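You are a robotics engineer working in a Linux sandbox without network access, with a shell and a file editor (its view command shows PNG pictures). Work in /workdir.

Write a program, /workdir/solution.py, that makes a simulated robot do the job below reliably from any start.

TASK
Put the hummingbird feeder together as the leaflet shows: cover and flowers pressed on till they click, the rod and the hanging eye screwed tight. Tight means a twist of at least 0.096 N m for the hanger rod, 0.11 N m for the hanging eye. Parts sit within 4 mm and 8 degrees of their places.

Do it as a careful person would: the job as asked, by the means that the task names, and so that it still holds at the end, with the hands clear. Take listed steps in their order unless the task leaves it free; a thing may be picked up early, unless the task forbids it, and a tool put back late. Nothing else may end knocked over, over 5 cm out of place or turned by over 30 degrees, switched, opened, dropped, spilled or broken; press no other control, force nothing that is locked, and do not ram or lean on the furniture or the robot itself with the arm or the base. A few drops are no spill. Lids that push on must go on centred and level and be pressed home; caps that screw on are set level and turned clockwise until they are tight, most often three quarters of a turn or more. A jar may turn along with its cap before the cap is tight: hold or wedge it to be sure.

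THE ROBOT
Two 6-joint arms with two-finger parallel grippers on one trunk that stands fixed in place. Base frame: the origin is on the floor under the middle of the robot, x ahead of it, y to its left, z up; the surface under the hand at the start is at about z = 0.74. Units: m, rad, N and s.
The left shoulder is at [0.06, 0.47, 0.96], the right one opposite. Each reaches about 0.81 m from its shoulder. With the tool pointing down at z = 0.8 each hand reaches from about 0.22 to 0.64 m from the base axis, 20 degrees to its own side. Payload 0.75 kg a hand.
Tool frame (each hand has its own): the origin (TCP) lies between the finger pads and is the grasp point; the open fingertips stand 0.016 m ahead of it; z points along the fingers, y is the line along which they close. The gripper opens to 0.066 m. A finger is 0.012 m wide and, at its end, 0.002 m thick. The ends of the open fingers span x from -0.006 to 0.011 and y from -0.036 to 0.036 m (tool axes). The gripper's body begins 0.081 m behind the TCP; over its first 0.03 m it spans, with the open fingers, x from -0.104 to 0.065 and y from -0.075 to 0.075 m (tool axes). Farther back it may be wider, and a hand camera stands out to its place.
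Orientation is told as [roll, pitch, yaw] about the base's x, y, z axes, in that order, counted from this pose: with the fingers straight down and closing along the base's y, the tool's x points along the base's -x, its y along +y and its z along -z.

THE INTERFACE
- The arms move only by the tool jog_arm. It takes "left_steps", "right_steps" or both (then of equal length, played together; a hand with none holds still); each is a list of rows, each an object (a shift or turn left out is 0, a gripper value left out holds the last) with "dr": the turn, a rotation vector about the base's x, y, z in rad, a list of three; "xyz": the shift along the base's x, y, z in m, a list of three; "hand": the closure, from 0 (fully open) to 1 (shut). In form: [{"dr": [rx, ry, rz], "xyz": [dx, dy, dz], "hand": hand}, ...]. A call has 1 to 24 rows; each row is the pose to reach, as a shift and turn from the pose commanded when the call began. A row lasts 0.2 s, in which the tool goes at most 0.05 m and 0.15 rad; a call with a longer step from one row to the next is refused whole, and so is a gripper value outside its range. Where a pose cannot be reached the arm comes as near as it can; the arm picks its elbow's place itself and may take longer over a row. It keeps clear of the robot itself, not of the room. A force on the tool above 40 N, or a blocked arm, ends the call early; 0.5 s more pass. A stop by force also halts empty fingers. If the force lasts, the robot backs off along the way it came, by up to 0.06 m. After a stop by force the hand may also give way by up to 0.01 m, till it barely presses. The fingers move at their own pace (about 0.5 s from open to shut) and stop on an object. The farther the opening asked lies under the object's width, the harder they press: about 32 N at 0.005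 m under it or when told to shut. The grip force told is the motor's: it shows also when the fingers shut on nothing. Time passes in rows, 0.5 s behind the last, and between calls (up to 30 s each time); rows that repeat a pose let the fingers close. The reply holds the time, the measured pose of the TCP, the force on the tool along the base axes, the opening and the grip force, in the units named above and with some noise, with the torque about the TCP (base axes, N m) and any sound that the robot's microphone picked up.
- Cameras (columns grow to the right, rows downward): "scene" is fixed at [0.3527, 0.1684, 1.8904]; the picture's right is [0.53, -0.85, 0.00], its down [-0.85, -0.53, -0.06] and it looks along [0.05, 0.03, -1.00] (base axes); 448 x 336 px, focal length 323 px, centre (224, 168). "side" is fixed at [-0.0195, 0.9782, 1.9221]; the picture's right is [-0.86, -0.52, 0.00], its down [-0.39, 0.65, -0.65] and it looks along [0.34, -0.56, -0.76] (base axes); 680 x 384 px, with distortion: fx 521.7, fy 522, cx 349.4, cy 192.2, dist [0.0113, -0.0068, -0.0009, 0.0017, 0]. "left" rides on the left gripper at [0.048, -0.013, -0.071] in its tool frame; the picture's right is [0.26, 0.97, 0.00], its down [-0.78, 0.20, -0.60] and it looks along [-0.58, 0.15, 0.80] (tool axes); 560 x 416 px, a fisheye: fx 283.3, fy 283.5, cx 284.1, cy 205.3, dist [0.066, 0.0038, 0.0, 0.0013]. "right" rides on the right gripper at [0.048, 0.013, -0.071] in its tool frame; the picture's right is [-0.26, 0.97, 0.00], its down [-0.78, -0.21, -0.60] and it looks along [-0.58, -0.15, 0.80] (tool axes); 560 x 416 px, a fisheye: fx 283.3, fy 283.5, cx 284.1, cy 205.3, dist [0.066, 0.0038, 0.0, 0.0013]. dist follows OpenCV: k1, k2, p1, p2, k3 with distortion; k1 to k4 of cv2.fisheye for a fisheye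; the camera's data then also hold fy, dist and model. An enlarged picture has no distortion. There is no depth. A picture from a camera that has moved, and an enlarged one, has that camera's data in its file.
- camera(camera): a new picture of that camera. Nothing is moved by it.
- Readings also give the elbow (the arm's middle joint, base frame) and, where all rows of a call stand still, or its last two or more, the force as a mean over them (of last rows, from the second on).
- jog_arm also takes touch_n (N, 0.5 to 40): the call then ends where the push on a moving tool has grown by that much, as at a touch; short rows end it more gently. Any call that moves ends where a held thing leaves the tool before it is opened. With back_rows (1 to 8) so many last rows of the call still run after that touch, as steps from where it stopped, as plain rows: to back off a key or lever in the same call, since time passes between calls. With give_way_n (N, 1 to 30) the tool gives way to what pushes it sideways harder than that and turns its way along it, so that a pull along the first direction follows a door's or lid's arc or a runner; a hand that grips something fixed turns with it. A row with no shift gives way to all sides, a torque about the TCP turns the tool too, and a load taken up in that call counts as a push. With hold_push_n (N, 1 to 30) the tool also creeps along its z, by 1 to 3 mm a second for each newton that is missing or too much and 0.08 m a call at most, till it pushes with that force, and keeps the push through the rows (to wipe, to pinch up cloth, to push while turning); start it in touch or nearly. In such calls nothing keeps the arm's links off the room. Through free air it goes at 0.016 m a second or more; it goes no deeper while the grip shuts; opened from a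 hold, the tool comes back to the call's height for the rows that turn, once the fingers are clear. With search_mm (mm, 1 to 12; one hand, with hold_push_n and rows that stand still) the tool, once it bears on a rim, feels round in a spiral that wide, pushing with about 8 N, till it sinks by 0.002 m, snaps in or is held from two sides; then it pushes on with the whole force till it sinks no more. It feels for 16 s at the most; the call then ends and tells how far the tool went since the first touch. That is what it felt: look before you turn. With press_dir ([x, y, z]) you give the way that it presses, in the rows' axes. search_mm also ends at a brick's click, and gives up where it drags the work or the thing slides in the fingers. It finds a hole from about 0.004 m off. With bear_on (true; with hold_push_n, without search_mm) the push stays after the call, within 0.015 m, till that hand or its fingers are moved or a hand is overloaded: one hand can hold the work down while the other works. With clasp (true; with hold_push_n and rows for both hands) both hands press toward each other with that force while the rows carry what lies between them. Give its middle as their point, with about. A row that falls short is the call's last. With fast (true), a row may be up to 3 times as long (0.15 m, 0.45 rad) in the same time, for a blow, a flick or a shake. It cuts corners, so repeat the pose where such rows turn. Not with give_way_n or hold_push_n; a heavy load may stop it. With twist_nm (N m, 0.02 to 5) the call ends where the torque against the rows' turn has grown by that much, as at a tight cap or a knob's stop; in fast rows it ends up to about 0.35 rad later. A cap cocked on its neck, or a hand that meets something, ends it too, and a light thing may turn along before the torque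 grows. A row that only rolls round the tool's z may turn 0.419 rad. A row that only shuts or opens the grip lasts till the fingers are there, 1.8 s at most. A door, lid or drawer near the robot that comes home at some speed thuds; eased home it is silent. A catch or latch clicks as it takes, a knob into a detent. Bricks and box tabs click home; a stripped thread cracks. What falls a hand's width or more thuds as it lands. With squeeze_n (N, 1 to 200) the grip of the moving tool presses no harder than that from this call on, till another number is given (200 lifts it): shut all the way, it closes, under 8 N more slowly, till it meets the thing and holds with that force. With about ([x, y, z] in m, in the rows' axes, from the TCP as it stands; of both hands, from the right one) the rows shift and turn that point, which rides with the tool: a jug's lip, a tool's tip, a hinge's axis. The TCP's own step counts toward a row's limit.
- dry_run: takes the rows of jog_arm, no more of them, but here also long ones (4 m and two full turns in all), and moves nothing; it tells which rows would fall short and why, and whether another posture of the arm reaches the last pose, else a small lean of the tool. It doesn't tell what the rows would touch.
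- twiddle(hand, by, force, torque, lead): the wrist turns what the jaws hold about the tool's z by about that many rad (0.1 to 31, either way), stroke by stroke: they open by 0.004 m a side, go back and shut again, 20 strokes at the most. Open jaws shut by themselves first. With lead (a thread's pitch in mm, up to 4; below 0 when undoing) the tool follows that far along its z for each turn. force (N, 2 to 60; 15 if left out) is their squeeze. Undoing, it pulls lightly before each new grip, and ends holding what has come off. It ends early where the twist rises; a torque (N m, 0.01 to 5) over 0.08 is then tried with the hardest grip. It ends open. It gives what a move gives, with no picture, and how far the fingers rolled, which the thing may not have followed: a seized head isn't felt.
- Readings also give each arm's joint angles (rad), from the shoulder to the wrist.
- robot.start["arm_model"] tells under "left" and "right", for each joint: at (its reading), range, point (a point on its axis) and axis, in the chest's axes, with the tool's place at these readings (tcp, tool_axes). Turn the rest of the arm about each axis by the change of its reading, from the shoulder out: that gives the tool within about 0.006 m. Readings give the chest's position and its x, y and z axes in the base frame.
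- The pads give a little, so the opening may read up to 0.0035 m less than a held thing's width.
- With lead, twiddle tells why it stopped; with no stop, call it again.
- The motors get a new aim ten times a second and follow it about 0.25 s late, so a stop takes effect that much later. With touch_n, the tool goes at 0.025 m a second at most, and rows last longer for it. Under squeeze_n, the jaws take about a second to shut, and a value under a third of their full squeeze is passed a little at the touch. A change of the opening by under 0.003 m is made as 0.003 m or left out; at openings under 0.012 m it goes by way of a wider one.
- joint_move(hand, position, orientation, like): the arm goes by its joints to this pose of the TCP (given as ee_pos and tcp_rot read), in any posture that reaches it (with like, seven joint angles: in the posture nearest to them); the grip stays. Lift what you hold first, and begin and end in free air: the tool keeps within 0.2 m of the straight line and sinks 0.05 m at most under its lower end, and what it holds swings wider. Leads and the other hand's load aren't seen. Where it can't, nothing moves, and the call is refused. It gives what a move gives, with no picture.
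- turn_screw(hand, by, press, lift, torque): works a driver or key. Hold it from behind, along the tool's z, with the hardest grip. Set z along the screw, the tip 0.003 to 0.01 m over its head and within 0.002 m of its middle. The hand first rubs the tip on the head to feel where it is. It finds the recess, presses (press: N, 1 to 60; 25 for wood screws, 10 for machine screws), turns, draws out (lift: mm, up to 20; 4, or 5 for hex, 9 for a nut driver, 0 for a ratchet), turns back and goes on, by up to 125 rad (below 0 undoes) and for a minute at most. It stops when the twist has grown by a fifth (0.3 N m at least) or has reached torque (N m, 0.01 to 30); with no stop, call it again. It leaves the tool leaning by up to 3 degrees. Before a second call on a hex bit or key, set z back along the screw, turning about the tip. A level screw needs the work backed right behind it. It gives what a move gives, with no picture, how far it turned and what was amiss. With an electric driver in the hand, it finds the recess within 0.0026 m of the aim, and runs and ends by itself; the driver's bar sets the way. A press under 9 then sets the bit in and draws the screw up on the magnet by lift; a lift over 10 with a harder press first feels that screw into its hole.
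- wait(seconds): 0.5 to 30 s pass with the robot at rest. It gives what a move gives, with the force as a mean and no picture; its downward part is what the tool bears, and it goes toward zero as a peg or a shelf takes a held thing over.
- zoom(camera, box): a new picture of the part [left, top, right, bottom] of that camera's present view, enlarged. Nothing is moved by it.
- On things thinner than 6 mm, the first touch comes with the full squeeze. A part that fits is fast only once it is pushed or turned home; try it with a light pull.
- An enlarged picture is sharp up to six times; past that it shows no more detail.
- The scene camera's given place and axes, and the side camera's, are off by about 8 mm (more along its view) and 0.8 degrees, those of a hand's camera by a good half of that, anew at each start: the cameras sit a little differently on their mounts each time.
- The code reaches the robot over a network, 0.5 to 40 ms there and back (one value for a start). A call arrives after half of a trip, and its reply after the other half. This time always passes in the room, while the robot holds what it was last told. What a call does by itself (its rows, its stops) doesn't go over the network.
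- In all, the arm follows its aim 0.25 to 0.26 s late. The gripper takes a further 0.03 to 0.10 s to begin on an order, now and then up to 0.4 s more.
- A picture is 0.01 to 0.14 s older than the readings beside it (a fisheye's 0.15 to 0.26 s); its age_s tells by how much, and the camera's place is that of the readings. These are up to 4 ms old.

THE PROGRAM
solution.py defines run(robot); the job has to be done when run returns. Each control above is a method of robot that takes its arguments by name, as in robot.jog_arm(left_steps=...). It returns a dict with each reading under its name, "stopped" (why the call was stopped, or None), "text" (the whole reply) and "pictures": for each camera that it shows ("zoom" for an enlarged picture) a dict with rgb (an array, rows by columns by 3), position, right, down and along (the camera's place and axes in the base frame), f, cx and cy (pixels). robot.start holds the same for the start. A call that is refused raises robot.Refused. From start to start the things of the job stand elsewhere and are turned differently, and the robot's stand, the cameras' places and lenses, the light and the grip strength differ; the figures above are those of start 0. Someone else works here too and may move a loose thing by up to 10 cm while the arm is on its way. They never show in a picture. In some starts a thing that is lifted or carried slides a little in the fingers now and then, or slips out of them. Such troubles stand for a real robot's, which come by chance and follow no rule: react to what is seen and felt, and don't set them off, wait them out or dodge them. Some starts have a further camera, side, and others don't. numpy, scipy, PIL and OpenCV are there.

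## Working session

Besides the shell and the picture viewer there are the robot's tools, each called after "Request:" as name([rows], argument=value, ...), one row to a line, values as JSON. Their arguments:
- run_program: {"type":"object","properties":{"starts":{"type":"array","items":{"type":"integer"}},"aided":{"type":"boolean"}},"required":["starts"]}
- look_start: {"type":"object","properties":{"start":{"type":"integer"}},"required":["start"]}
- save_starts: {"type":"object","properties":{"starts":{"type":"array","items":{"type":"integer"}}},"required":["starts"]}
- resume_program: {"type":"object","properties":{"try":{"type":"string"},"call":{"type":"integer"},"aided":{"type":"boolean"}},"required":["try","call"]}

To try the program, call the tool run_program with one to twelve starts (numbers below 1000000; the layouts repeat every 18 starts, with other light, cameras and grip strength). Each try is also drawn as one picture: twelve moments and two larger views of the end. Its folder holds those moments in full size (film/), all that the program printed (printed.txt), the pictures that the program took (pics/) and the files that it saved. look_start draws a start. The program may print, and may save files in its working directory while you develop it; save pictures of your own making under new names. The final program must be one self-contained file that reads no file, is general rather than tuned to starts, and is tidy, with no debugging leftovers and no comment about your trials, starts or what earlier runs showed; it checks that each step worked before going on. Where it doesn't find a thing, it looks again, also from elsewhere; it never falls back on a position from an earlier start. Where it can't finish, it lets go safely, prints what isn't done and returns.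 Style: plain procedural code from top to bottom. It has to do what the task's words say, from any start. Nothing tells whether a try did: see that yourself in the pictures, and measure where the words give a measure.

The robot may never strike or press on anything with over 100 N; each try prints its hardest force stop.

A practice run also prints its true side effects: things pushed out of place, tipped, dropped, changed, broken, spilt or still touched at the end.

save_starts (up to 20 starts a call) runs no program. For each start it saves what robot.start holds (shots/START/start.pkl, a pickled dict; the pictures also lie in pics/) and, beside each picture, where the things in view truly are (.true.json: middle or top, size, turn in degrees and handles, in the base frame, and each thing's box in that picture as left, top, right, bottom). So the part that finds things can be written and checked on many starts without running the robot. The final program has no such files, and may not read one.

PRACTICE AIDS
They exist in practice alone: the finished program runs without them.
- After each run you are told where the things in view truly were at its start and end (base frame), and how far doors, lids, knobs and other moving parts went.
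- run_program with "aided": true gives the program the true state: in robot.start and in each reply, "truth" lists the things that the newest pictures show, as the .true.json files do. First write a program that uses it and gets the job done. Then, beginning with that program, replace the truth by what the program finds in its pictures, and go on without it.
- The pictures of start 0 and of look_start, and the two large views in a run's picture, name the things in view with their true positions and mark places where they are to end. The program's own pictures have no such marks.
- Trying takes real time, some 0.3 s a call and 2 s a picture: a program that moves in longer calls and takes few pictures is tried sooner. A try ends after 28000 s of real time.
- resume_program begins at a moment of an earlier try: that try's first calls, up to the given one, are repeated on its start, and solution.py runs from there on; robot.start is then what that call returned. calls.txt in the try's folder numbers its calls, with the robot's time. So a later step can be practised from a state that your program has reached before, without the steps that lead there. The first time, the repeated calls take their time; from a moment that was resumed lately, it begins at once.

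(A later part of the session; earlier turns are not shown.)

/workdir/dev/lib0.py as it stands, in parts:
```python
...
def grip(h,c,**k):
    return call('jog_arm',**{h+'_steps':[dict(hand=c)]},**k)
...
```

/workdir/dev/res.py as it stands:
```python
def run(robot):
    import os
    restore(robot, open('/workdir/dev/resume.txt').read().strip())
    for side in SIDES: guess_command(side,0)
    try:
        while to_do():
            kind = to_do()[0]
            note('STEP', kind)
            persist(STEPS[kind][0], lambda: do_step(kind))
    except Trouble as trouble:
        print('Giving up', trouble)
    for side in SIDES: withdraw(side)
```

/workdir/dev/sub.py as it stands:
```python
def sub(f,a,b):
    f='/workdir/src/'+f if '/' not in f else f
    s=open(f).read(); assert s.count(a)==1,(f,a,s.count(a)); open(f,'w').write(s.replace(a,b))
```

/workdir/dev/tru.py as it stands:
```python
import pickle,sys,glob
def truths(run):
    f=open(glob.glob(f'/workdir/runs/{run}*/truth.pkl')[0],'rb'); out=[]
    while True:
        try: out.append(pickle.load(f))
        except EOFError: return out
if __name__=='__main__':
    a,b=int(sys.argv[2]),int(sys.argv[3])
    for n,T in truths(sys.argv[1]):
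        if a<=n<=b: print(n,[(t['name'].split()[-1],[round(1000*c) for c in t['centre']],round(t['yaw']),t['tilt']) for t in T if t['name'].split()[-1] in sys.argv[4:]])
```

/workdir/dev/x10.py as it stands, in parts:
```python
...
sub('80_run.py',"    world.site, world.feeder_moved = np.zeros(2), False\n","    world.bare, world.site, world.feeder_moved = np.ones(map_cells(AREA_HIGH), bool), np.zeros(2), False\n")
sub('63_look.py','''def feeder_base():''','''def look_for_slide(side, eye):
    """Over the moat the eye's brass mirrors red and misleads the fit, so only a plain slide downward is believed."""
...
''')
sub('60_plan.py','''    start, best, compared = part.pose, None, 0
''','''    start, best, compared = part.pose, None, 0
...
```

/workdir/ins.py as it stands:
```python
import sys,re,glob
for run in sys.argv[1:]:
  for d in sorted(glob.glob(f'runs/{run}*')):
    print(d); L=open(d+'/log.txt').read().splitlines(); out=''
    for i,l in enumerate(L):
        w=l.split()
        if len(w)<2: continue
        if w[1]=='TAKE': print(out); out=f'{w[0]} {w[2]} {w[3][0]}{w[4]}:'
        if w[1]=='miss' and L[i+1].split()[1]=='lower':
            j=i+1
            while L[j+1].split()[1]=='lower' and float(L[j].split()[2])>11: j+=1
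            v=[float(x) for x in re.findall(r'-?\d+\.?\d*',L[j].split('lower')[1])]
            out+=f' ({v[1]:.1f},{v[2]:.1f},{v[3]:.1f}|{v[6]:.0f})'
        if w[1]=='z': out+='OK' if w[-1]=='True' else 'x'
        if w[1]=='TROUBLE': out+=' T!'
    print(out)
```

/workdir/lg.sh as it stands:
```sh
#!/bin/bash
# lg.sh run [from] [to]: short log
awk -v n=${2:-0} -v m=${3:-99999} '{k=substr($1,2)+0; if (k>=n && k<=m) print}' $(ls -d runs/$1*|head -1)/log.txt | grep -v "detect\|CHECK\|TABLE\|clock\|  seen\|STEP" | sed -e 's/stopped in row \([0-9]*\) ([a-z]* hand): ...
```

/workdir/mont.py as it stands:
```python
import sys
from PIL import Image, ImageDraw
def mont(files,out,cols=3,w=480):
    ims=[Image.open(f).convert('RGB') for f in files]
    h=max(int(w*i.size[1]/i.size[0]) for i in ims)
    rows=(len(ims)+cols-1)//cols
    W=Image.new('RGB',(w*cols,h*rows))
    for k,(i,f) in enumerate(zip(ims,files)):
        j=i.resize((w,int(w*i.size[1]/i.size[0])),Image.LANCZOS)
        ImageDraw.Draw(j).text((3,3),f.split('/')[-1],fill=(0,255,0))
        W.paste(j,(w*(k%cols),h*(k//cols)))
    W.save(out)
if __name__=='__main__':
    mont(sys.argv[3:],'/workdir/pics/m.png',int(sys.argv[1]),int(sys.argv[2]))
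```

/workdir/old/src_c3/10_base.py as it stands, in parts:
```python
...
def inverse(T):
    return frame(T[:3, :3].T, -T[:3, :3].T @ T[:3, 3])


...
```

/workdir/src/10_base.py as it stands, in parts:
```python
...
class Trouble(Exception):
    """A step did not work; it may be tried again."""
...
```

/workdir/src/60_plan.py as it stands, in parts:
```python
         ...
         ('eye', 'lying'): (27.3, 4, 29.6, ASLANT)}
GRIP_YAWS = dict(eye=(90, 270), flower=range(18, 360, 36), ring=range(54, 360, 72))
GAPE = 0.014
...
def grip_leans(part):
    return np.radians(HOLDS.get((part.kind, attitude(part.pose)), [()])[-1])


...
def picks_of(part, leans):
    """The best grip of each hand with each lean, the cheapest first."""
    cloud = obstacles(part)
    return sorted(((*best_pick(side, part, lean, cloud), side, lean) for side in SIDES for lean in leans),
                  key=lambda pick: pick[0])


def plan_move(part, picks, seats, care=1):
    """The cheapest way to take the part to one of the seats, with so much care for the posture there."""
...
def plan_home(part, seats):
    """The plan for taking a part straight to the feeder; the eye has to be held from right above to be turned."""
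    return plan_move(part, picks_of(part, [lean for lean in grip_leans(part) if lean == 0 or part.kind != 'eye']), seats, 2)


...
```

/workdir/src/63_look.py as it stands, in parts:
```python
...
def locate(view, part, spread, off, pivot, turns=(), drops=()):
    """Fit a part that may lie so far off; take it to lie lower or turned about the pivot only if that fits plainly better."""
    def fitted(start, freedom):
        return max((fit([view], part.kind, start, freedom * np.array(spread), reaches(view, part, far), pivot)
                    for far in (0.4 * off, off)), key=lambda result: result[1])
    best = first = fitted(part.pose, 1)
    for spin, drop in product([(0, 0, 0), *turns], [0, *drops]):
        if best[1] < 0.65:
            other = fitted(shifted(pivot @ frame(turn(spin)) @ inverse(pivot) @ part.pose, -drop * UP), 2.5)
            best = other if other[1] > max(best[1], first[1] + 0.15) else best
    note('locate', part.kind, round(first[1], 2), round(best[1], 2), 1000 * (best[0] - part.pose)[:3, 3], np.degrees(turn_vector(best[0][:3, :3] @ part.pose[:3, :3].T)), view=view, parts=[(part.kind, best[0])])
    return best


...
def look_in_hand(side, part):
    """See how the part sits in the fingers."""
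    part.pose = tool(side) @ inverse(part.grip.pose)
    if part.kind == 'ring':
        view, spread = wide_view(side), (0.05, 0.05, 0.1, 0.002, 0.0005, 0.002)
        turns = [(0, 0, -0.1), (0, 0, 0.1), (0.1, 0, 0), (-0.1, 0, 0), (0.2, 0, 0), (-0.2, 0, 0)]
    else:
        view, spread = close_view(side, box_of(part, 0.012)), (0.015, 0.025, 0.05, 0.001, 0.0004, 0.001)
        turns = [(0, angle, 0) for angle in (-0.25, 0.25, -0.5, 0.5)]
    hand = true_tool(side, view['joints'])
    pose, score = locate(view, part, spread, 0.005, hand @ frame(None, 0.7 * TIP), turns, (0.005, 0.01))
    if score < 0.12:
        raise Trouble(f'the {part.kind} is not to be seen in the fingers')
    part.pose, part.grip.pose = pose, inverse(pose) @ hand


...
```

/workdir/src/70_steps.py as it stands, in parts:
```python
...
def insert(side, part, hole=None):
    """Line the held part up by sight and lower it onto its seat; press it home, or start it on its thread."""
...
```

Request:
run_program(starts=[33,34,35,28,20,32], aided=true)

```text
start 33: the program ran to its end; ended at 1555 s after 920 calls; force stops 0; side effects: none; picture: runs/050_start33/film.png
truly, at the start (base frame, m): nectar bowl middle [0.62, 0.181, 0.757], turned -87.0 degrees; perch ring middle [0.492, 0.474, 0.751], turned -90.0 degrees; ant moat middle [0.612, -0.231, 0.756], turned 82.0 degrees; feeder cover middle [0.597, -0.073, 0.757], turned 5.0 degrees; feeding flower middle [0.402, -0.041, 0.754], turned -92.0 degrees; feeding flower middle [0.399, -0.103, 0.754], turned -92.0 degrees; feeding flower middle [0.396, -0.165, 0.754], turned -92.0 degrees; feeding flower middle [0.598, 0.047, 0.75], turned 172.0 degrees; feeding flower middle [0.491, -0.078, 0.754], turned 69.0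 degrees; hanger rod middle [0.661, 0.494, 0.753], turned -180.0 degrees; hanging eye middle [0.452, -0.231, 0.765], turned -92.0 degrees; cream parts tray middle [0.516, -0.141, 0.747], turned -92.0 degrees
truly, at the end (base frame, m): nectar bowl middle [0.434, 0.14, 0.757], turned 38.0 degrees; perch ring middle [0.433, 0.141, 0.759], turned -145.0 degrees; ant moat middle [0.434, 0.141, 0.88], turned 106.0 degrees; feeder cover middle [0.434, 0.14, 0.781], turned 49.0 degrees; feeding flower middle [0.467, 0.111, 0.781], turned -83.0 degrees; feeding flower middle [0.472, 0.163, 0.781], turned -180.0 degrees; feeding flower middle [0.39, 0.144, 0.781], turned 144.0 degrees; feeding flower middle [0.424, 0.183, 0.781], turned -36.0 degrees; feeding flower middle [0.417, 0.1, 0.781], turned 23.0 degrees; hanger rod middle [0.434, 0.14, 0.832], turned -154.0 degrees; hanging eye middle [0.434, 0.14, 0.913], turned 93.0 degrees
END tilts [] todo []

start 34: the program ran to its end; ended at 1702 s after 1065 calls; force stops 0; side effects: none; picture: runs/050_start34/film.png
truly, at the start (base frame, m): nectar bowl middle [0.522, 0.303, 0.757], turned -76.0 degrees; perch ring middle [0.483, 0.536, 0.751], turned -91.0 degrees; ant moat middle [0.651, -0.197, 0.756], turned -90.0 degrees; feeder cover middle [0.589, -0.075, 0.757], turned -13.0 degrees; feeding flower middle [0.419, 0.004, 0.754], turned -90.0 degrees; feeding flower middle [0.419, -0.058, 0.754], turned -90.0 degrees; feeding flower middle [0.419, -0.12, 0.754], turned -90.0 degrees; feeding flower middle [0.637, 0.08, 0.75], turned -38.0 degrees; feeding flower middle [0.467, 0.087, 0.75], turned -167.0 degrees; hanger rod middle [0.652, 0.555, 0.753], turned 179.0 degrees;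 hanging eye middle [0.476, -0.183, 0.765], turned -90.0 degrees; cream parts tray middle [0.537, -0.091, 0.747], turned -90.0 degrees
truly, at the end (base frame, m): nectar bowl middle [0.41, 0.157, 0.757], turned -104.0 degrees; perch ring middle [0.409, 0.156, 0.759], turned -154.0 degrees; ant moat middle [0.41, 0.158, 0.88], turned -41.0 degrees; feeder cover middle [0.41, 0.157, 0.781], turned -58.0 degrees; feeding flower middle [0.421, 0.114, 0.781], turned -82.0 degrees; feeding flower middle [0.376, 0.185, 0.781], turned 86.0 degrees; feeding flower middle [0.373, 0.133, 0.781], turned -70.0 degrees; feeding flower middle [0.426, 0.197, 0.781], turned -118.0 degrees; feeding flower middle [0.454, 0.154, 0.781], turned -82.0 degrees; hanger rod middle [0.41, 0.157, 0.832], turned -162.0 degrees; hanging eye middle [0.41, 0.157, 0.913], turned 87.0 degrees
Trying to press the cover on: the cover is not as it was
Trying to press the flowers in: the left hand cannot bring the flower to its place
Trying to press the flowers in: the flower is not as it was
END tilts [] todo []

start 35: the program ran to its end; ended at 1356 s after 839 calls; force stops 0; side effects: none; picture: runs/050_start35/film.png
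truly, at the start (base frame, m): nectar bowl middle [0.526, 0.245, 0.757], turned -141.0 degrees; perch ring middle [0.364, 0.554, 0.751], turned -90.0 degrees; ant moat middle [0.567, -0.242, 0.752], turned -128.0 degrees; feeder cover middle [0.506, -0.023, 0.757], turned -94.0 degrees; feeding flower middle [0.323, 0.046, 0.754], turned -94.0 degrees; feeding flower middle [0.318, -0.016, 0.754], turned -94.0 degrees; feeding flower middle [0.313, -0.078, 0.754], turned -94.0 degrees; feeding flower middle [0.376, 0.063, 0.754], turned -158.0 degrees; feeding flower middle [0.378, -0.052, 0.754], turned -94.0 degrees; hanger rod middle [0.533, 0.575, 0.753], turned 180.0 degrees; hanging eye middle [0.366, -0.145, 0.765], turned -94.0 degrees; cream parts tray middle [0.433, -0.058, 0.747], turned -94.0 degrees; hummingbird feeder leaflet middle [0.753, 0.276, 0.873], turned -90.0 degrees
truly, at the end (base frame, m): nectar bowl middle [0.329, 0.182, 0.757], turned -174.0 degrees; perch ring middle [0.329, 0.183, 0.759], turned 153.0 degrees; ant moat middle [0.33, 0.182, 0.88], turned -39.0 degrees; feeder cover middle [0.329, 0.182, 0.781], turned 45.0 degrees; feeding flower middle [0.31, 0.143, 0.781], turned -122.0 degrees; feeding flower middle [0.368, 0.202, 0.781], turned -38.0 degrees; feeding flower middle [0.286, 0.189, 0.781], turned 141.0 degrees; feeding flower middle [0.361, 0.151, 0.781], turned -158.0 degrees; feeding flower middle [0.322, 0.225, 0.781], turned 59.0 degrees; hanger rod middle [0.329, 0.182, 0.832], turned 121.0 degrees; hanging eye middle [0.329, 0.182, 0.913], turned 71.0 degrees; cream parts tray middle [0.405, 0.566, 0.747], turned -90.0 degrees
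truly, parts that move: trash can lid turns from 0 (shut) to 94 (open) degrees: -0 at the start, -0 to -0 on the way, -0 at the end
Trying to press the flowers in: the flower is not as it was
END tilts [] todo []

start 28: the program ran to its end; ended at 1597 s after 984 calls; force stops 0; side effects: none; picture: runs/050_start28/film.png
truly, at the start (base frame, m): nectar bowl middle [0.538, 0.151, 0.757], turned -97.0 degrees; perch ring middle [0.483, 0.457, 0.751], turned -86.0 degrees; ant moat middle [0.668, -0.224, 0.756], turned -7.0 degrees; feeder cover middle [0.593, -0.1, 0.757], turned -82.0 degrees; feeding flower middle [0.4, -0.072, 0.754], turned -82.0 degrees; feeding flower middle [0.408, -0.134, 0.754], turned -82.0 degrees; feeding flower middle [0.417, -0.195, 0.754], turned -82.0 degrees; feeding flower middle [0.448, 0.038, 0.75], turned 118.0 degrees; feeding flower middle [0.452, -0.073, 0.754], turned -113.0 degrees; hanger rod middle [0.65, 0.489, 0.753], turned -176.0 degrees; hanging eye middle [0.483, -0.249, 0.765], turned -82.0 degrees; cream parts tray middle [0.53, -0.15, 0.747], turned -82.0 degrees
truly, at the end (base frame, m): nectar bowl middle [0.451, 0.137, 0.757], turned -118.0 degrees; perch ring middle [0.449, 0.137, 0.759], turned -157.0 degrees; ant moat middle [0.451, 0.137, 0.88], turned 38.0 degrees; feeder cover middle [0.451, 0.137, 0.781], turned -24.0 degrees; feeding flower middle [0.489, 0.159, 0.781], turned -48.0 degrees; feeding flower middle [0.407, 0.142, 0.781], turned -48.0 degrees; feeding flower middle [0.442, 0.181, 0.781], turned -145.0 degrees; feeding flower middle [0.483, 0.108, 0.781], turned 108.0 degrees; feeding flower middle [0.433, 0.097, 0.781], turned 95.0 degrees; hanger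 rod middle [0.451, 0.137, 0.832], turned -165.0 degrees; hanging eye middle [0.451, 0.137, 0.913], turned 80.0 degrees
END tilts [] todo []

start 20: the program ran to its end; ended at 1571 s after 974 calls; force stops 0; side effects: none; picture: runs/050_start20/film.png
truly, at the start (base frame, m): nectar bowl middle [0.563, 0.173, 0.757], turned 16.0 degrees; perch ring middle [0.437, 0.47, 0.751], turned -91.0 degrees; ant moat middle [0.572, -0.296, 0.752], turned -68.0 degrees; feeder cover middle [0.537, -0.099, 0.757], turned 88.0 degrees; feeding flower middle [0.364, -0.03, 0.754], turned -90.0 degrees; feeding flower middle [0.364, -0.092, 0.754], turned -90.0 degrees; feeding flower middle [0.364, -0.154, 0.754], turned -90.0 degrees; feeding flower middle [0.638, 0.03, 0.75], turned -70.0 degrees; feeding flower middle [0.487, 0.038, 0.75], turned 134.0 degrees; hanger rod middle [0.606, 0.488, 0.753], turned 179.0 degrees; hanging eye middle [0.422, -0.217, 0.765], turned -90.0 degrees; cream parts tray middle [0.482, -0.125, 0.747], turned -90.0 degrees
truly, at the end (base frame, m): nectar bowl middle [0.388, 0.106, 0.757], turned -10.0 degrees; perch ring middle [0.386, 0.106, 0.759], turned 161.0 degrees; ant moat middle [0.387, 0.107, 0.88], turned -17.0 degrees; feeder cover middle [0.388, 0.106, 0.781], turned 137.0 degrees; feeding flower middle [0.383, 0.062, 0.781], turned -105.0 degrees; feeding flower middle [0.344, 0.097, 0.781], turned 77.0 degrees; feeding flower middle [0.366, 0.144, 0.781], turned -174.0 degrees; feeding flower middle [0.417, 0.138, 0.781], turned 114.0 degrees; feeding flower middle [0.428, 0.088, 0.781], turned 125.0 degrees; hanger rod middle [0.388, 0.106, 0.832], turned -163.0 degrees; hanging eye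 middle [0.388, 0.106, 0.913], turned 83.0 degrees
truly, parts that move: trash can lid turns from 0 (shut) to 94 (open) degrees: -0 at the start, -0 to -0 on the way, -0 at the end
Trying to press the flowers in: the flower is not as it was
Trying to put the moat on: the feeder is not where it was
END tilts [] todo []

start 32: the program ran to its end; ended at 1586 s after 1000 calls; force stops 0; side effects: none; picture: runs/050_start32/film.png
truly, at the start (base frame, m): nectar bowl middle [0.441, 0.226, 0.757], turned 152.0 degrees; perch ring middle [0.443, 0.487, 0.751], turned -91.0 degrees; ant moat middle [0.618, -0.196, 0.756], turned 170.0 degrees; feeder cover middle [0.566, -0.075, 0.757], turned 104.0 degrees; feeding flower middle [0.363, -0.054, 0.754], turned -86.0 degrees; feeding flower middle [0.367, -0.116, 0.754], turned -86.0 degrees; feeding flower middle [0.371, -0.178, 0.754], turned -86.0 degrees; feeding flower middle [0.403, 0.056, 0.75], turned 169.0 degrees; feeding flower middle [0.438, -0.016, 0.755], turned -123.0 degrees; hanger rod middle [0.613, 0.503, 0.753], turned 179.0 degrees; hanging eye middle [0.432, -0.237, 0.765], turned -86.0 degrees; cream parts tray middle [0.487, -0.141, 0.747], turned -86.0 degrees
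truly, at the end (base frame, m): nectar bowl middle [0.373, 0.118, 0.757], turned 114.0 degrees; perch ring middle [0.372, 0.118, 0.759], turned 150.0 degrees; ant moat middle [0.373, 0.118, 0.88], turned -129.0 degrees; feeder cover middle [0.373, 0.118, 0.781], turned 112.0 degrees; feeding flower middle [0.37, 0.162, 0.781], turned -79.0 degrees; feeding flower middle [0.33, 0.129, 0.781], turned 65.0 degrees; feeding flower middle [0.414, 0.135, 0.781], turned -115.0 degrees; feeding flower middle [0.349, 0.081, 0.781], turned 135.0 degrees; feeding flower middle [0.401, 0.085, 0.781], turned -134.0 degrees; hanger rod middle [0.373, 0.118, 0.832], turned -173.0 degrees; hanging eye middle [0.373, 0.118, 0.913], turned 73.0 degrees
Trying to put the ring on: the feeder is not where it was
END tilts [] todo []
```

```bash
cd /workdir; python3 ins.py 050 | cut -c1-150 | grep -v "^$" | grep "x\|T!\|runs"; for s in 34 35 20 32; do echo == $s; grep -B3 "TROUBLE" runs/050_start$s/log.txt | sed -e 's/  */ /g; s/np.float64//g' | cut -c1-130; done
```

```text
runs/050_start20
[302] flower l10: (0.6,-0.4,4.1|6)x (1.1,-0.9,4.6|6)x (-0.3,0.1,-0.3|1)OK
[359] flower r-20: T!
[377] flower r-20: (-0.7,-0.8,4.4|6)x (0.1,0.2,3.7|4)x (0.0,1.3,0.6|1)OK
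[527] flower l10: (1.5,-2.4,4.3|7)x (0.4,0.5,0.6|3)OK
[722] moat r-30: T!
runs/050_start28
[294] flower l10: (-0.3,-2.3,4.6|5)x (0.4,0.2,0.8|2)OK
[372] flower l0.0: (1.2,-1.1,4.7|13)x (1.1,-1.4,1.1|0)OK
[845] eye l0.0: (-0.6,-0.8,4.5|5)x (-0.6,-0.5,1.5|5)OK
runs/050_start32
[180] ring l0.0: T!
[361] flower l10: (3.4,-1.7,5.5|6)x (2.1,-2.4,1.1|1)OK
[449] flower l-10: (0.5,-1.7,3.3|3)x (0.6,-1.3,1.8|2)OK
[561] flower l10: (0.5,0.7,5.0|9)x (0.4,0.7,0.3|4)OK
runs/050_start33
[348] flower r-30: (2.1,1.1,3.7|2)x (-1.1,-0.3,-0.5|1)OK
runs/050_start34
[259] cover r40: T!
[432] flower l20: (0.8,-1.3,5.6|9)x (0.1,-0.1,0.8|2)OK
[488] flower l40: (1.9,0.2,2.4|6)x T! T!
runs/050_start35
[329] flower l0.0: T!
== 34
[259] locate bowl 1.0 1.0 [-0.13 0.48 -2.61] [-0.05 -0.03 0. ] v0259_18
[259] TAKE cover right 40 [525.48 -99.85 757.46] upright
[267] locate cover -0.06 -0.06 [-0.77 -4.99 -0. ] [-0.05 0.01 1.95] v0267_19
[267] TROUBLE press the cover on the cover is not as it was
--
[515] locate flower 0.01 0.22 [12.04 3.88 4.31] [ 7.74 -32.03 2.77] v0515_45
[517] locate cover 0.07 0.24 [14.09 0.67 7.5 ] [ 1.04 -1.16 -10.37] v0517_46
[517] miss [-12.2 -9.34 15.69] 32.83103176486172
[517] TROUBLE press the flowers in the left hand cannot bring the flower to its place
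--
[526] lower 18.8 [ 1.22 0.55 -0.32] [4.6, 2.0, 1.4]
[527] lower 10.5 [1.29 0.69 2.51] [3.3, 2.7, 7.1]
[532] locate flower -0.13 -0.13 [-5.78 0.58 -0.5 ] [-5.49 7.26 9.79] v0532_48
[532] TROUBLE press the flowers in the flower is not as it was
== 35
[329] PLAN flower 0.49 left None
[329] TAKE flower left 0.0 [319.51 -12.92 754.5 ] upright
[334] locate flower -1.0 -1.0 [0. 0. 0.] [0. 0. 0.] v0334_26
[334] TROUBLE press the flowers in the flower is not as it was
== 20
[359] PLAN flower 1.26 right None
[359] TAKE flower right -20 [361.85 -94.84 754.5 ] upright
[364] locate flower -1.0 -1.0 [0. 0. 0.] [0. 0. 0.] v0364_31
[364] TROUBLE press the flowers in the flower is not as it was
--
[732] grip [-0.04 0.08 -1.17] 0.0485 0.05
[738] locate moat 0.49 0.49 [-0.27 -0.48 0.05] [ 0.12 0.03 -0.14] v0738_69
[740] locate cover -0.14 -0.14 [-1.21 0.31 0.4 ] [-0.04 0.04 -0. ] v0740_70
[740] TROUBLE put the moat on the feeder is not where it was
== 32
[189] grip [ 0.28 -0.19 0.16] 0.0024 0.0045000000000000005
[196] locate ring 0.61 0.61 [ 5.8 -6.78 -2.19] [-0.66 0.09 -6.4 ] v0196_9
[198] locate bowl -0.43 -0.43 [0.01 0.15 0.01] [0. 0. 0.] v0198_10
[198] TROUBLE put the ring on the feeder is not where it was
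```

```bash
cd /workdir && W=140 ./lg.sh 050_start20 720 775 | head -24; python3 dev/tru.py 050_start20 715 765 cover moat | awk 'NR==1||NR>7' | head -8; echo; W=140 ./lg.sh 050_start34 486 560 | head -40; python3 dev/tru.py 050_start34 500 520 cover flower | cut -c1-330
```

```text
[722] feeder shift [-0.76 1.75 0. ]
[722] PLAN moat 1.59 right None
[722] TAKE moat right -30 [ 570.79 -298.63 751.99] upright
[727] locate moat 0.68 0.68 [0.05 0.29 0. ] [-0. -0.03 0.05]
[730] lower 14.4 [-0.86 -0.29 -2.11] [-3.5, -3.1, 2.8]
[731] lower 4.3 [-0.07 -0.07 -1.01] [-1.0, -1.5, 3.1]
[732] grip [-0.04 0.08 -1.17] 0.0485 0.05
[738] locate moat 0.49 0.49 [-0.27 -0.48 0.05] [ 0.12 0.03 -0.14]
[740] locate cover -0.14 -0.14 [-1.21 0.31 0.4 ] [-0.04 0.04 -0. ]
[740] TROUBLE put the moat on the feeder is not where it was
[746] locate moat 0.82 0.82 [-0.59 0.25 -0.4 ] [0.18 0.38 0.01]
[747] lower 18.0 [1.28 1.95 1.97] [-2.6, -4.3, 3.1]
[748] lower 12.0 [ 0.13 -0.36 0.58] [-2.4, -7.2, 3.4]
[749] lower 4.6 [1.33 1.64 4.65] [-4.4, -9.3, 7.0]
[754] locate moat 0.97 0.97 [-0.22 0.24 0. ] [ 0.01 -0.01 -0. ]
[765] feeder shift [-0.75 1.78 0. ]
[765] PLAN moat 0.41 left None
[765] TAKE moat left 10 [360.57 -49.46 756. ] upright
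[771] locate moat 0.49 0.49 [0.88 0.83 0. ] [-0.01 -0.01 -0. ]
715 [('moat', [572, -296, 752], -68, 0), ('cover', [388, 102, 781], 139, 0)]
722 [('moat', [572, -296, 752], -68, 0), ('cover', [388, 102, 781], 139, 0)]
727 [('moat', [572, -296, 752], -68, 0), ('cover', [388, 102, 781], 139, 0)]
738 [('moat', [389, 100, 922], 55, 0), ('cover', [388, 102, 781], 139, 0)]
740 [('moat', [389, 100, 921], 55, 0), ('cover', [388, 102, 781], 139, 0)]
746 [('moat', [362, -47, 770], -19, 0), ('cover', [388, 102, 781], 139, 0)]
754 [('moat', [363, -46, 756], -19, 0), ('cover', [388, 102, 781], 139, 0)]
758 [('moat', [363, -46, 756], -19, 0), ('cover', [388, 102, 781], 139, 0)]

[488] feeder shift [-0.11 0.29 0. ]
[488] PLAN flower 2.88 left None
[488] TAKE flower left 40 [638.68 77.41 750.5 ] upright
[493] locate flower 0.47 0.47 [-3.48 2.24 -0. ] [ 0.03 -0.04 -1.21]
[497] lower 10.5 [ 0.6 1.5 -0.93] [-8.3, 5.6, 3.7]
[499] grip [-0.12 -0.31 -1.33] 0.0254 0.0263
[506] locate flower 0.23 0.23 [ 1.15 1.12 -2.25] [ 2.75 -0.3 3.12]
[508] locate cover 0.04 0.04 [8.05 4.38 3.03] [ 0.07 -0.02 1.55]
[508] miss [ 2.29 -2.64 16.84] 2.916901859612383
[510] lower 9.0 [1.87 0.2 2.41] [-13.4, 10.6, 6.2]
[511] lower 6.4 [ 2.36 -0.29 6.51] [-9.3, 8.9, 8.4]
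[511] z [ 2.36 -0.29 5.51] False
[515] locate flower 0.01 0.22 [12.04 3.88 4.31] [ 7.74 -32.03 2.77]
[517] locate cover 0.07 0.24 [14.09 0.67 7.5 ] [ 1.04 -1.16 -10.37]
[517] miss [-12.2 -9.34 15.69] 32.83103176486172
[517] TROUBLE press the flowers in the left hand cannot bring the flower to its place
[525] locate flower 0.33 0.33 [-1.18 0.75 0.47] [0.88 1.3 2. ]
[526] lower 18.8 [ 1.22 0.55 -0.32] [4.6, 2.0, 1.4]
[527] lower 10.5 [1.29 0.69 2.51] [3.3, 2.7, 7.1]
[532] locate flower -0.13 -0.13 [-5.78 0.58 -0.5 ] [-5.49 7.26 9.79]
[532] TROUBLE press the flowers in the flower is not as it was
[545] feeder shift [-13.21 -1.24 0. ]
506 [('cover', [432, 139, 781], -55, 0), ('flower', [444, 97, 781], -79, 0), ('flower', [396, 165, 781], 89, 0), ('flower', [419, -120, 754], -90, 0), ('flower', [390, 111, 801], -155, 1), ('flower', [476, 138, 781], -79, 0)]
508 [('cover', [432, 139, 781], -55, 0), ('flower', [444, 97, 781], -79, 0), ('flower', [396, 165, 781], 89, 0), ('flower', [419, -120, 754], -90, 0), ('flower', [390, 111, 800], -155, 1), ('flower', [476, 138, 781], -79, 0)]
515 [('cover', [433, 138, 781], -54, 0), ('flower', [446, 96, 781], -78, 0), ('flower', [397, 164, 781], 90, 0), ('flower', [419, -120, 754], -90, 0), ('flower', [388, 113, 802], -158, 3), ('flower', [477, 138, 781], -79, 0)]
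517 [('cover', [433, 138, 781], -54, 0), ('flower', [446, 96, 781], -78, 0), ('flower', [397, 164, 781], 90, 0), ('flower', [419, -120, 754], -90, 0), ('flower', [388, 113, 802], -158, 3), ('flower', [477, 138, 781], -79, 0)]
```

```bash
cd /workdir && python3 mont.py 3 420 runs/050_start20/v0740_*.jpg runs/050_start34/v050[0-9]_*.jpg runs/050_start34/v051[0-9]_*.jpg | tail -1; ls runs/050_start34/v05[01]*.jpg
```

```text
runs/050_start34/v0506_43.jpg
runs/050_start34/v0508_44.jpg
runs/050_start34/v0515_45.jpg
runs/050_start34/v0517_46.jpg
```

View /workdir/pics/m.png

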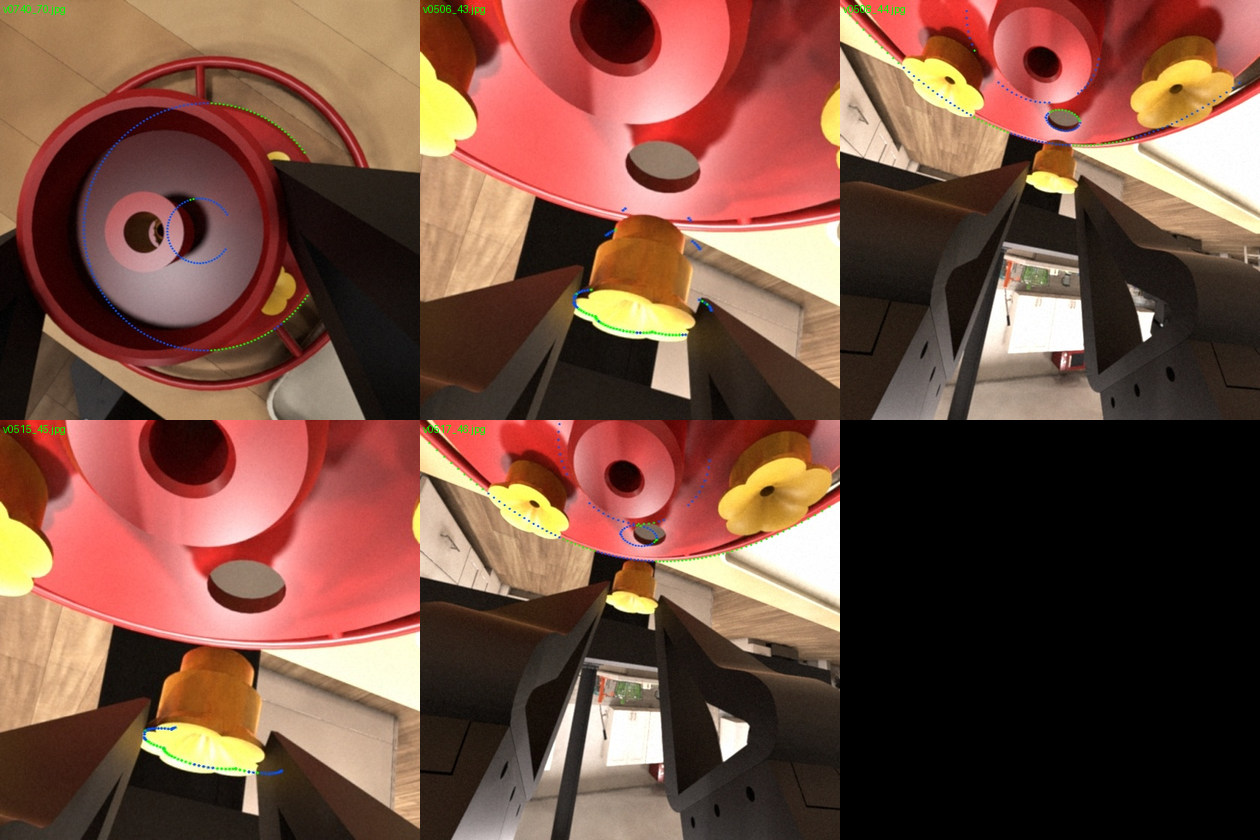

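```bash
cd /workdir && W=120 ./lg.sh 049_start31 452 541 | grep -v lower | head -40; python3 mont.py 4 320 $(ls runs/049_start31/v04[6-9]*.jpg runs/049_start31/v05[0-3]*.jpg | awk 'NR%2==1' | head -12) | tail -1
```

```text
[452] feeder shift [-0.05 0.11 0. ]
[462] grip [ 0.36 -1.38 1.52] 0.0254 0.0263
[471] locate cover 0.22 0.22 [0.35 0.06 0.09] [-0.03 -0.06 0.54]
[471] miss [ 5.28 -2.64 5.2 ] 31.092927385665902
[479] locate cover 0.38 0.38 [-0.91 0.07 0.35] [-0. 0.19 -0.3 ]
[479] miss [ 0.95 1.06 18.44] 0.3334525659533961
[484] press 10 {} [ -6.65 2.9 -12.93] None [1.5, -2.5, 11.9] []
[488] locate cover 0.27 0.27 [ 0.68 -0.35 0.75] [ 0.01 0.02 -0. ]
[488] rests [ -6.78 3.28 -15.19] 1.209465773713279
[489] press 1 {} [-0.69 0.61 0.34] None [-6.2, 4.2, 2.3] []
[489] z [ -7.25 3.28 -13.31] False
[495] locate cover 0.42 0.42 [-0.52 0.58 0.12] [-0.04 0.07 -0.27]
[495] miss [-2.7 2.98 11.12] 10.271109940802429
[504] locate cover 0.49 0.49 [0.37 0.1 0.23] [-0.04 0.32 0.23]
[504] miss [-1.6 0.51 18.45] 0.8879342658737459
[508] press 10 {} [ -5.55 4.6 -18.95] None [2.5, -1.6, 3.2] []
[512] locate cover 0.16 0.16 [-0.37 -0.28 0.22] [0.05 0.09 0. ]
[512] rests [ -4.11 4.24 -18.51] 1.6079978947091282
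[513] press 1 {} [-0.1 -0.01 -1.02] None [3.0, -3.2, 9.4] []
[513] z [ -4.69 3.55 -19.65] False
[519] locate cover 0.5 0.5 [ 0.03 -0.17 0.44] [ 0.02 0.32 -0. ]
[519] miss [-2.38 1.85 17.2 ] 1.1499842949345915
[524] press 10 {} [ -3.05 3.42 -16.51] None [1.1, -1.6, 5.0] []
```

View /workdir/pics/m.png

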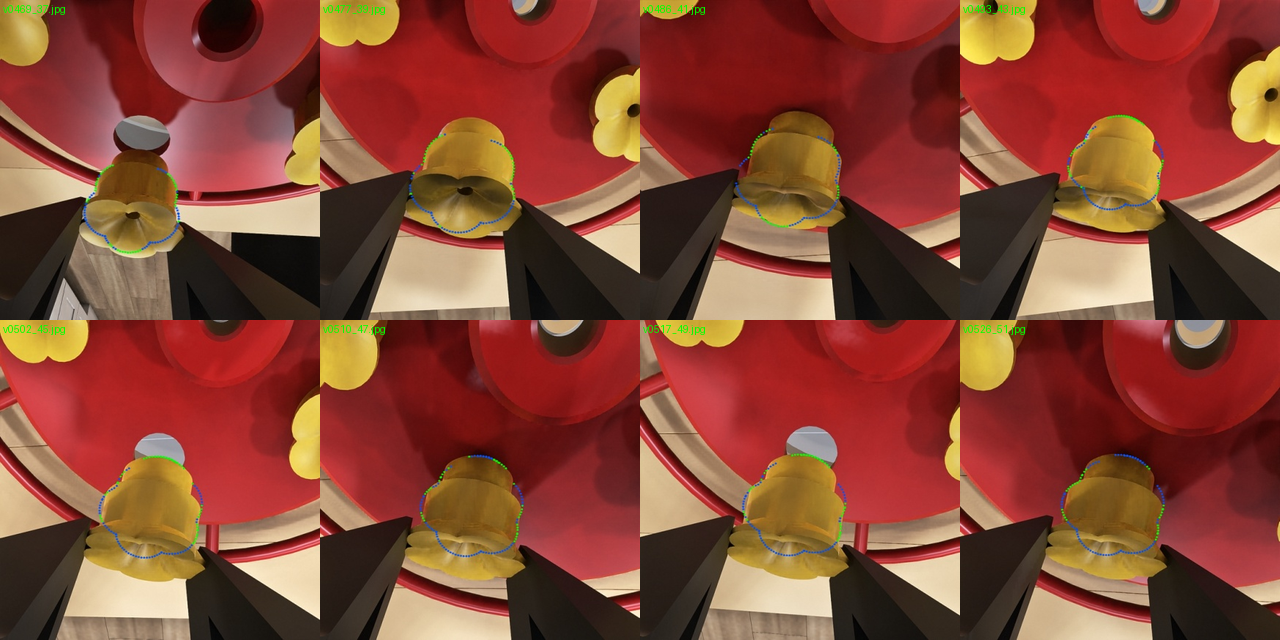

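```bash
cd /workdir && cat > dev/p18.py <<'E'
import sys,glob,re,numpy as np
rows={}
for d in sorted(sum([glob.glob(f'/workdir/runs/{r}*') for r in sys.argv[1:]],[])):
    L=open(d+'/log.txt').read().splitlines(); lean=None; g=False
    for i,l in enumerate(L):
        w=l.split()
        if w[1:2]==['TAKE']: kind=w[2]; lean=w[4]; g=False
        if w[1:2]==['grip']: g=True
        if g and w[1:2]==['locate'] and w[2]==kind:
            v=[float(x) for x in re.findall(r'-?\d+\.?\d*(?:e-?\d+)?',l[l.index(kind):l.rindex(' v')])]; g=False
            home=L[i+1].split()[1]=='locate' or L[i+1].split()[1]=='miss'
            cov=float(L[i+1].split()[4]) if L[i+1].split()[1]=='locate' else np.nan
            if lean!='None' and home: rows.setdefault((kind,float(lean)),[]).append((v[0],v[1],np.linalg.norm(v[2:5]),np.linalg.norm(v[5:8]),cov,d[-11:]+w[0]))
for k in sorted(rows):
    a=np.array([r[:5] for r in rows[k]])
    print(k,len(a),'score med %.2f min %.2f | shift med %.1f max %.1f | turn med %.1f max %.1f | base med %.2f min %.2f'%(np.median(a[:,0]),a[:,0].min(),np.median(a[:,2]),a[:,2].max(),np.median(a[:,3]),a[:,3].max(),np.median(a[:,4]),a[:,4].min()))
    for r in rows[k]:
        if r[1]!=r[0]: print('      alt',np.round(r[:5],2),r[5])
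E
python3 dev/p18.py 048 049 050
```

```text
('cover', -40.0) 3 score med 0.66 min 0.59 | shift med 1.0 max 3.1 | turn med 0.8 max 0.8 | base med nan min nan
('cover', 20.0) 2 score med 0.64 min 0.55 | shift med 0.6 max 0.6 | turn med 0.4 max 0.5 | base med nan min nan
('cover', 30.0) 4 score med 0.45 min 0.44 | shift med 1.9 max 2.4 | turn med 0.3 max 0.7 | base med nan min nan
('cover', 40.0) 4 score med 0.46 min 0.43 | shift med 0.6 max 1.2 | turn med 1.6 max 2.4 | base med nan min nan
('cover', 45.0) 1 score med 0.27 min 0.27 | shift med 0.9 max 0.9 | turn med 0.6 max 0.6 | base med nan min nan
('cover', 50.0) 1 score med 0.18 min 0.18 | shift med 0.7 max 0.7 | turn med 2.0 max 2.0 | base med nan min nan
('cover', 55.0) 2 score med 0.38 min 0.38 | shift med 0.8 max 1.2 | turn med 0.3 max 0.5 | base med nan min nan
('eye', 0.0) 22 score med 0.38 min 0.14 | shift med 1.0 max 6.2 | turn med 1.4 max 9.1 | base med 0.35 min 0.02
      alt [0.38 0.61 3.34 8.24 0.37] 050_start32[888]
      alt [0.47 0.66 6.19 5.87 0.41] 050_start34[953]
('flower', -30.0) 1 score med 0.25 min 0.25 | shift med 0.9 max 0.9 | turn med 1.1 max 1.1 | base med 0.66 min 0.66
('flower', -20.0) 2 score med 0.55 min 0.51 | shift med 0.9 max 0.9 | turn med 0.3 max 0.4 | base med 0.53 min 0.49
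('flower', -10.0) 5 score med 0.65 min 0.49 | shift med 1.0 max 2.1 | turn med 0.8 max 1.0 | base med 0.48 min 0.39
('flower', 0.0) 40 score med 0.64 min 0.31 | shift med 0.8 max 3.7 | turn med 0.8 max 5.0 | base med 0.51 min 0.30
      alt [0.31 0.53 3.03 5.03 0.46] 048_start22[316]
      alt [0.38 0.57 3.68 3.29 0.51] 048_start25[599]
      alt [0.34 0.52 2.55 0.8  0.38] 048_start25[877]
('flower', 10.0) 28 score med 0.68 min 0.36 | shift med 0.9 max 3.4 | turn med 0.8 max 6.8 | base med 0.52 min 0.26
      alt [0.56 0.85 3.37 1.05 0.61] 050_start34[372]
('flower', 20.0) 10 score med 0.65 min 0.40 | shift med 1.2 max 2.8 | turn med 1.1 max 1.9 | base med 0.50 min 0.31
('flower', 30.0) 2 score med 0.16 min -0.13 | shift med 10.3 max 19.8 | turn med 17.0 max 33.0 | base med 0.26 min 0.22
      alt [-0.13  0.15 19.78 33.03  0.22] 049_start31[469]
('flower', 40.0) 1 score med 0.23 min 0.23 | shift med 2.8 max 2.8 | turn med 4.2 max 4.2 | base med 0.04 min 0.04
('moat', -50.0) 2 score med 0.54 min 0.50 | shift med 1.0 max 1.3 | turn med 1.6 max 2.2 | base med 0.41 min 0.40
('moat', -30.0) 1 score med 0.49 min 0.49 | shift med 0.6 max 0.6 | turn med 0.2 max 0.2 | base med -0.14 min -0.14
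('moat', 0.0) 8 score med 0.54 min -0.52 | shift med 2.2 max 4.7 | turn med 0.4 max 4.1 | base med 0.55 min -0.25
      alt [-0.52  0.56  4.66  4.12  0.55] 048_start21[728]
('moat', 10.0) 3 score med 0.34 min 0.23 | shift med 2.0 max 2.9 | turn med 0.8 max 1.1 | base med 0.46 min 0.41
      alt [0.23 0.48 2.91 1.07 0.51] 050_start34[878]
('moat', 20.0) 2 score med 0.66 min 0.64 | shift med 2.5 max 3.4 | turn med 0.7 max 0.9 | base med 0.57 min 0.57
('moat', 30.0) 2 score med 0.86 min 0.86 | shift med 1.4 max 2.0 | turn med 0.6 max 0.8 | base med 0.46 min 0.45
('ring', 0.0) 19 score med 0.70 min 0.49 | shift med 9.8 max 12.9 | turn med 6.0 max 7.3 | base med 0.78 min -0.43
      alt [ 0.49  0.81 12.88  7.23  0.42] 050_start34[216]
('rod', -45.0) 16 score med 0.34 min 0.17 | shift med 1.4 max 3.8 | turn med 0.8 max 2.4 | base med 0.61 min 0.48
      alt [0.33 0.49 2.47 1.2  0.66] 049_start29[574]
```

```bash
cd /workdir && cat > dev/x11.py <<'E'
import sys; sys.path.insert(0,'/workdir/dev')
from sub import sub
sub('60_plan.py','''    """The plan for taking a part straight to the feeder; the eye has to be held from right above to be turned."""
    return plan_move(part, picks_of(part, [lean for lean in grip_leans(part) if lean == 0 or part.kind != 'eye']), seats, 2)
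''','''    """The plan for taking a part straight to the feeder."""
    low, high = np.radians(HOME_LEANS.get(part.kind, (-90, 90)))
    return plan_move(part, picks_of(part, [lean for lean in grip_leans(part) if low <= lean <= high]), seats, 2)
''')
sub('60_plan.py','''GRIP_YAWS =''','''# Within these leans the hand's camera sees both the part and its seat well; the eye is turned in the same grip.
HOME_LEANS = dict(flower=(-20, 20), moat=(0, 30), eye=(0, 0))
GRIP_YAWS =''')
sub('63_look.py','max(best[1], first[1] + 0.15) else','max(best[1], first[1] + 0.15, 0.3) else')
sub('63_look.py','''    if score < 0.12:
        raise Trouble(f'the {part.kind} is not to be seen in the fingers')
    part.pose, part.grip.pose = pose, inverse(pose) @ hand
''','''    if score < 0:
        raise Trouble(f'the {part.kind} is not to be seen in the fingers')
    if score > 0.12:
        part.pose, part.grip.pose = pose, inverse(pose) @ hand
''')
E
python3 dev/x11.py; cat > dev/p19.py <<'E'
import sys,glob,re,numpy as np
rows={}
for d in sorted(sum([glob.glob(f'/workdir/runs/{r}*') for r in sys.argv[1:]],[])):
    L=open(d+'/log.txt').read().replace('np.float64','').splitlines()
    for i,l in enumerate(L):
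        w=l.split()
        if w[1:2]==['TAKE'] and L[i+1].split()[1]=='locate':
            rows.setdefault(('look',w[2]),[]).append(float(L[i+1].split()[4]))
        if w[1:2]==['best_pose']: rows.setdefault(('round',w[2]),[]).append(float(re.findall(r'-?\d+\.\d+',l)[0]))
        if w[1:2]==['detect'] and w[2]!='flower': rows.setdefault(('detect',w[2]),[]).append(max([float(x) for x in re.findall(r'-?\d+\.\d+',l)] or [-9]))
        if w[1:2]==['pull']: rows.setdefault(('pull',''),[]).append(re.sub(' +',' ',l[l.index('pull')+5:l.rindex(' v')]))
for k in sorted(rows):
    if k[0]=='pull': print(*rows[k],sep='\n')
    else: print(k,len(rows[k]),'med %.2f'%np.median(rows[k]),np.sort(rows[k])[:7])
E
python3 dev/p19.py 049 050
```

```text
('detect', 'bowl') 51 med 1.00 [0.49 0.5  0.51 0.52 0.52 0.52 0.7 ]
('detect', 'cover') 72 med 0.90 [0.52 0.63 0.87 0.88 0.88 0.89 0.89]
('detect', 'eye') 172 med 0.76 [0.63 0.64 0.65 0.66 0.67 0.67 0.67]
('detect', 'moat') 158 med 0.81 [0.35 0.41 0.41 0.41 0.43 0.45 0.45]
('detect', 'ring') 172 med 0.74 [0.16 0.62 0.62 0.63 0.63 0.64 0.64]
('detect', 'rod') 147 med 0.79 [0.65 0.65 0.66 0.67 0.69 0.69 0.7 ]
('look', 'bowl') 15 med 0.84 [-0.64 -0.57  0.3   0.69  0.73  0.73  0.81]
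('look', 'cover') 49 med 0.55 [-0.06  0.4   0.41  0.41  0.42  0.42  0.46]
('look', 'eye') 26 med 0.55 [0.37 0.39 0.43 0.48 0.52 0.53 0.54]
('look', 'flower') 105 med 0.89 [-1.   -1.   -0.17  0.3   0.36  0.47  0.51]
('look', 'moat') 19 med 0.48 [0.32 0.4  0.41 0.41 0.43 0.44 0.45]
('look', 'ring') 13 med 0.72 [0.62 0.62 0.64 0.64 0.64 0.69 0.72]
('look', 'rod') 10 med 0.69 [0.37 0.44 0.6  0.64 0.68 0.7  0.71]
[-1.1 1.79 7.66] 0.6 [-1.56 2.6 8.33]
[-1.24 1.17 5.91] 0.6 [-2.55 2.13 5.71]
[-1.36 0.38 7.17] 0.63 [-2.37 1.42 7.24]
[-1.67 -0.09 7.68] 0.55 [-2.7 1.19 8.03]
[-0.34 1.52 5.13] 0.54 [-0.78 2.56 5.31]
[-0.34 0.71 6.19] 0.62 [-1.75 1.9 6.33]
[-2.33 1.25 6.87] -0.11 [ 1.21 -4.85 0.89]
[-0.28 0.69 7.24] 0.61 [-1.43 1.68 7.13]
[-2.5 0.44 4.71] 0.49 [-4.85 9.86 4.45]
[-1.23 1.44 9.01] 0.59 [-1.13 1.67 10.05]
('round', 'cover') 9 med 0.71 [0.65 0.67 0.69 0.71 0.71 0.71 0.71]
('round', 'flower') 7 med 0.99 [0.91 0.99 0.99 0.99 1.   1.   1.  ]
('round', 'moat') 10 med 0.48 [0.44 0.45 0.47 0.47 0.48 0.48 0.49]
('round', 'ring') 12 med 0.50 [0.46 0.46 0.47 0.48 0.49 0.5  0.5 ]
```

```bash
cd /workdir && grep -H "TROUBLE" runs/04[5-9]*/log.txt runs/050*/log.txt | grep -i "stopped\|between\|missed" | sed 's/runs.//; s/.log.txt//' | cut -c1-200; grep -l "leaves\|left the\|slipped" runs/0[2-5]*/trace.txt | head -20
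```

```text
046_start2:[221] TROUBLE press the cover on the right arm was stopped: stopped in row 6 (right hand): the held thing left the tool; the commanded pose is now the measured one
048_start21:[847] TROUBLE screw the eye on the left arm was stopped: stopped in row 14 (left hand): the force on the tool passed its limit at 49 N (the readings are from after the stop); the commanded
runs/031_start0/trace.txt
runs/038_start5/trace.txt
runs/041_start2/trace.txt
runs/041_start5/trace.txt
runs/041_start8/trace.txt
runs/046_start2/trace.txt
```

```bash
cd /workdir && for r in 031_start0 038_start5 041_start2 041_start5 041_start8 046_start2; do grep -B2 "left the tool" runs/$r/trace.txt | sed 's/  */ /g; s/ F \[.*gap/ gap/' | cut -c1-150; echo; done | head -40; grep -c " grip " runs/04[5-9]*/log.txt runs/050*/log.txt | awk -F: '{s+=$2} END{print s, NR}'
```

```text
[469] jog_arm l n=5 want [0 0 0] got [ 0.6 -0.4 -0.1] gap 0.0175 {'hold_push_n': 12, 'press_dir': [0, 0, -1]} []
[470] jog_arm l n=9 want [0 0 0] got [ 0.5 -0.3 -1.8] gap 0.017 {'hold_push_n': 12, 'twist_nm': 0.15} []
[472] jog_arm l n=9 want [0 0 0] got [ 2.3 3.3 -12.6] gap 0.0 {'hold_push_n': 12, 'twist_nm': 0.15} stopped in row 9 (left hand): the held thing left 

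[129] jog_arm l n=10 want [ 0.55 -0.25 0.58] got [ 1. -0.3 1.9] gap 0.0025 {} []
[131] jog_arm l n=10 want [-1.33 2.8 -0.41] got [ 0.1 2.2 -0.9] gap 0.0025 {} []
[132] jog_arm l n=10 want [-0.74 0.25 0.23] got [-0.3 0.5 3.7] gap 0.0 {} stopped in row 9 (left hand): the held thing left the tool; the commanded po

[141] jog_arm l n=1 want [0 0 0] got [ 0. -0.4 -0.1] gap 0.0173 {'squeeze_n': 200} []
[142] jog_arm l n=7 want [ 7.97 -4.62 44.43] got [ 0.3 0. 18. ] gap 0.0173 {} []
[143] jog_arm l n=10 want [-102.24 -57.39 -1.07] got [-42.9 -36.4 6.8] gap 0.0 {} stopped in row 6 (left hand): the held thing left the tool; the comm

[415] jog_arm r n=6 want [ 0.05 -0.88 20. ] got [ 0.1 0.1 19.9] gap 0.0246 {} []
[416] jog_arm r n=3 want [-0.31 -0.65 19.42] got [ 0.2 0.4 19.6] gap 0.0246 {} []
[417] jog_arm r n=23 want [-72.64 -77.74 -37.53] got [-68.6 -74. -7.1] gap 0.0 {} stopped in row 22 (right hand): the held thing left the tool; the co

[428] jog_arm l n=11 want [ 0.17 -0.72 0.42] got [ 0.5 -2.2 1.4] gap 0.0252 {} []
[429] jog_arm l n=11 want [-1.16 -1.07 -0.26] got [-1.3 -0.5 0.5] gap 0.0252 {} []
[430] jog_arm l n=11 want [ 0.53 0.63 -0.52] got [2.3 0.7 2.2] gap 0.0 {} stopped in row 9 (left hand): the held thing left the tool; the commanded po

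[219] jog_arm r n=1 want [0 0 0] got [-0.5 -1. -2.2] gap 0.0311 {'squeeze_n': 200} []
[220] jog_arm r n=5 want [ 1.72 3.04 37.59] got [-1.9 -2. 10.7] gap 0.0311 {} []
[221] jog_arm r n=6 want [-1.81 -1.14 70.63] got [ 0.1 -0.4 64.7] gap 0.0 {} stopped in row 6 (right hand): the held thing left the tool; the commande

385 24
```

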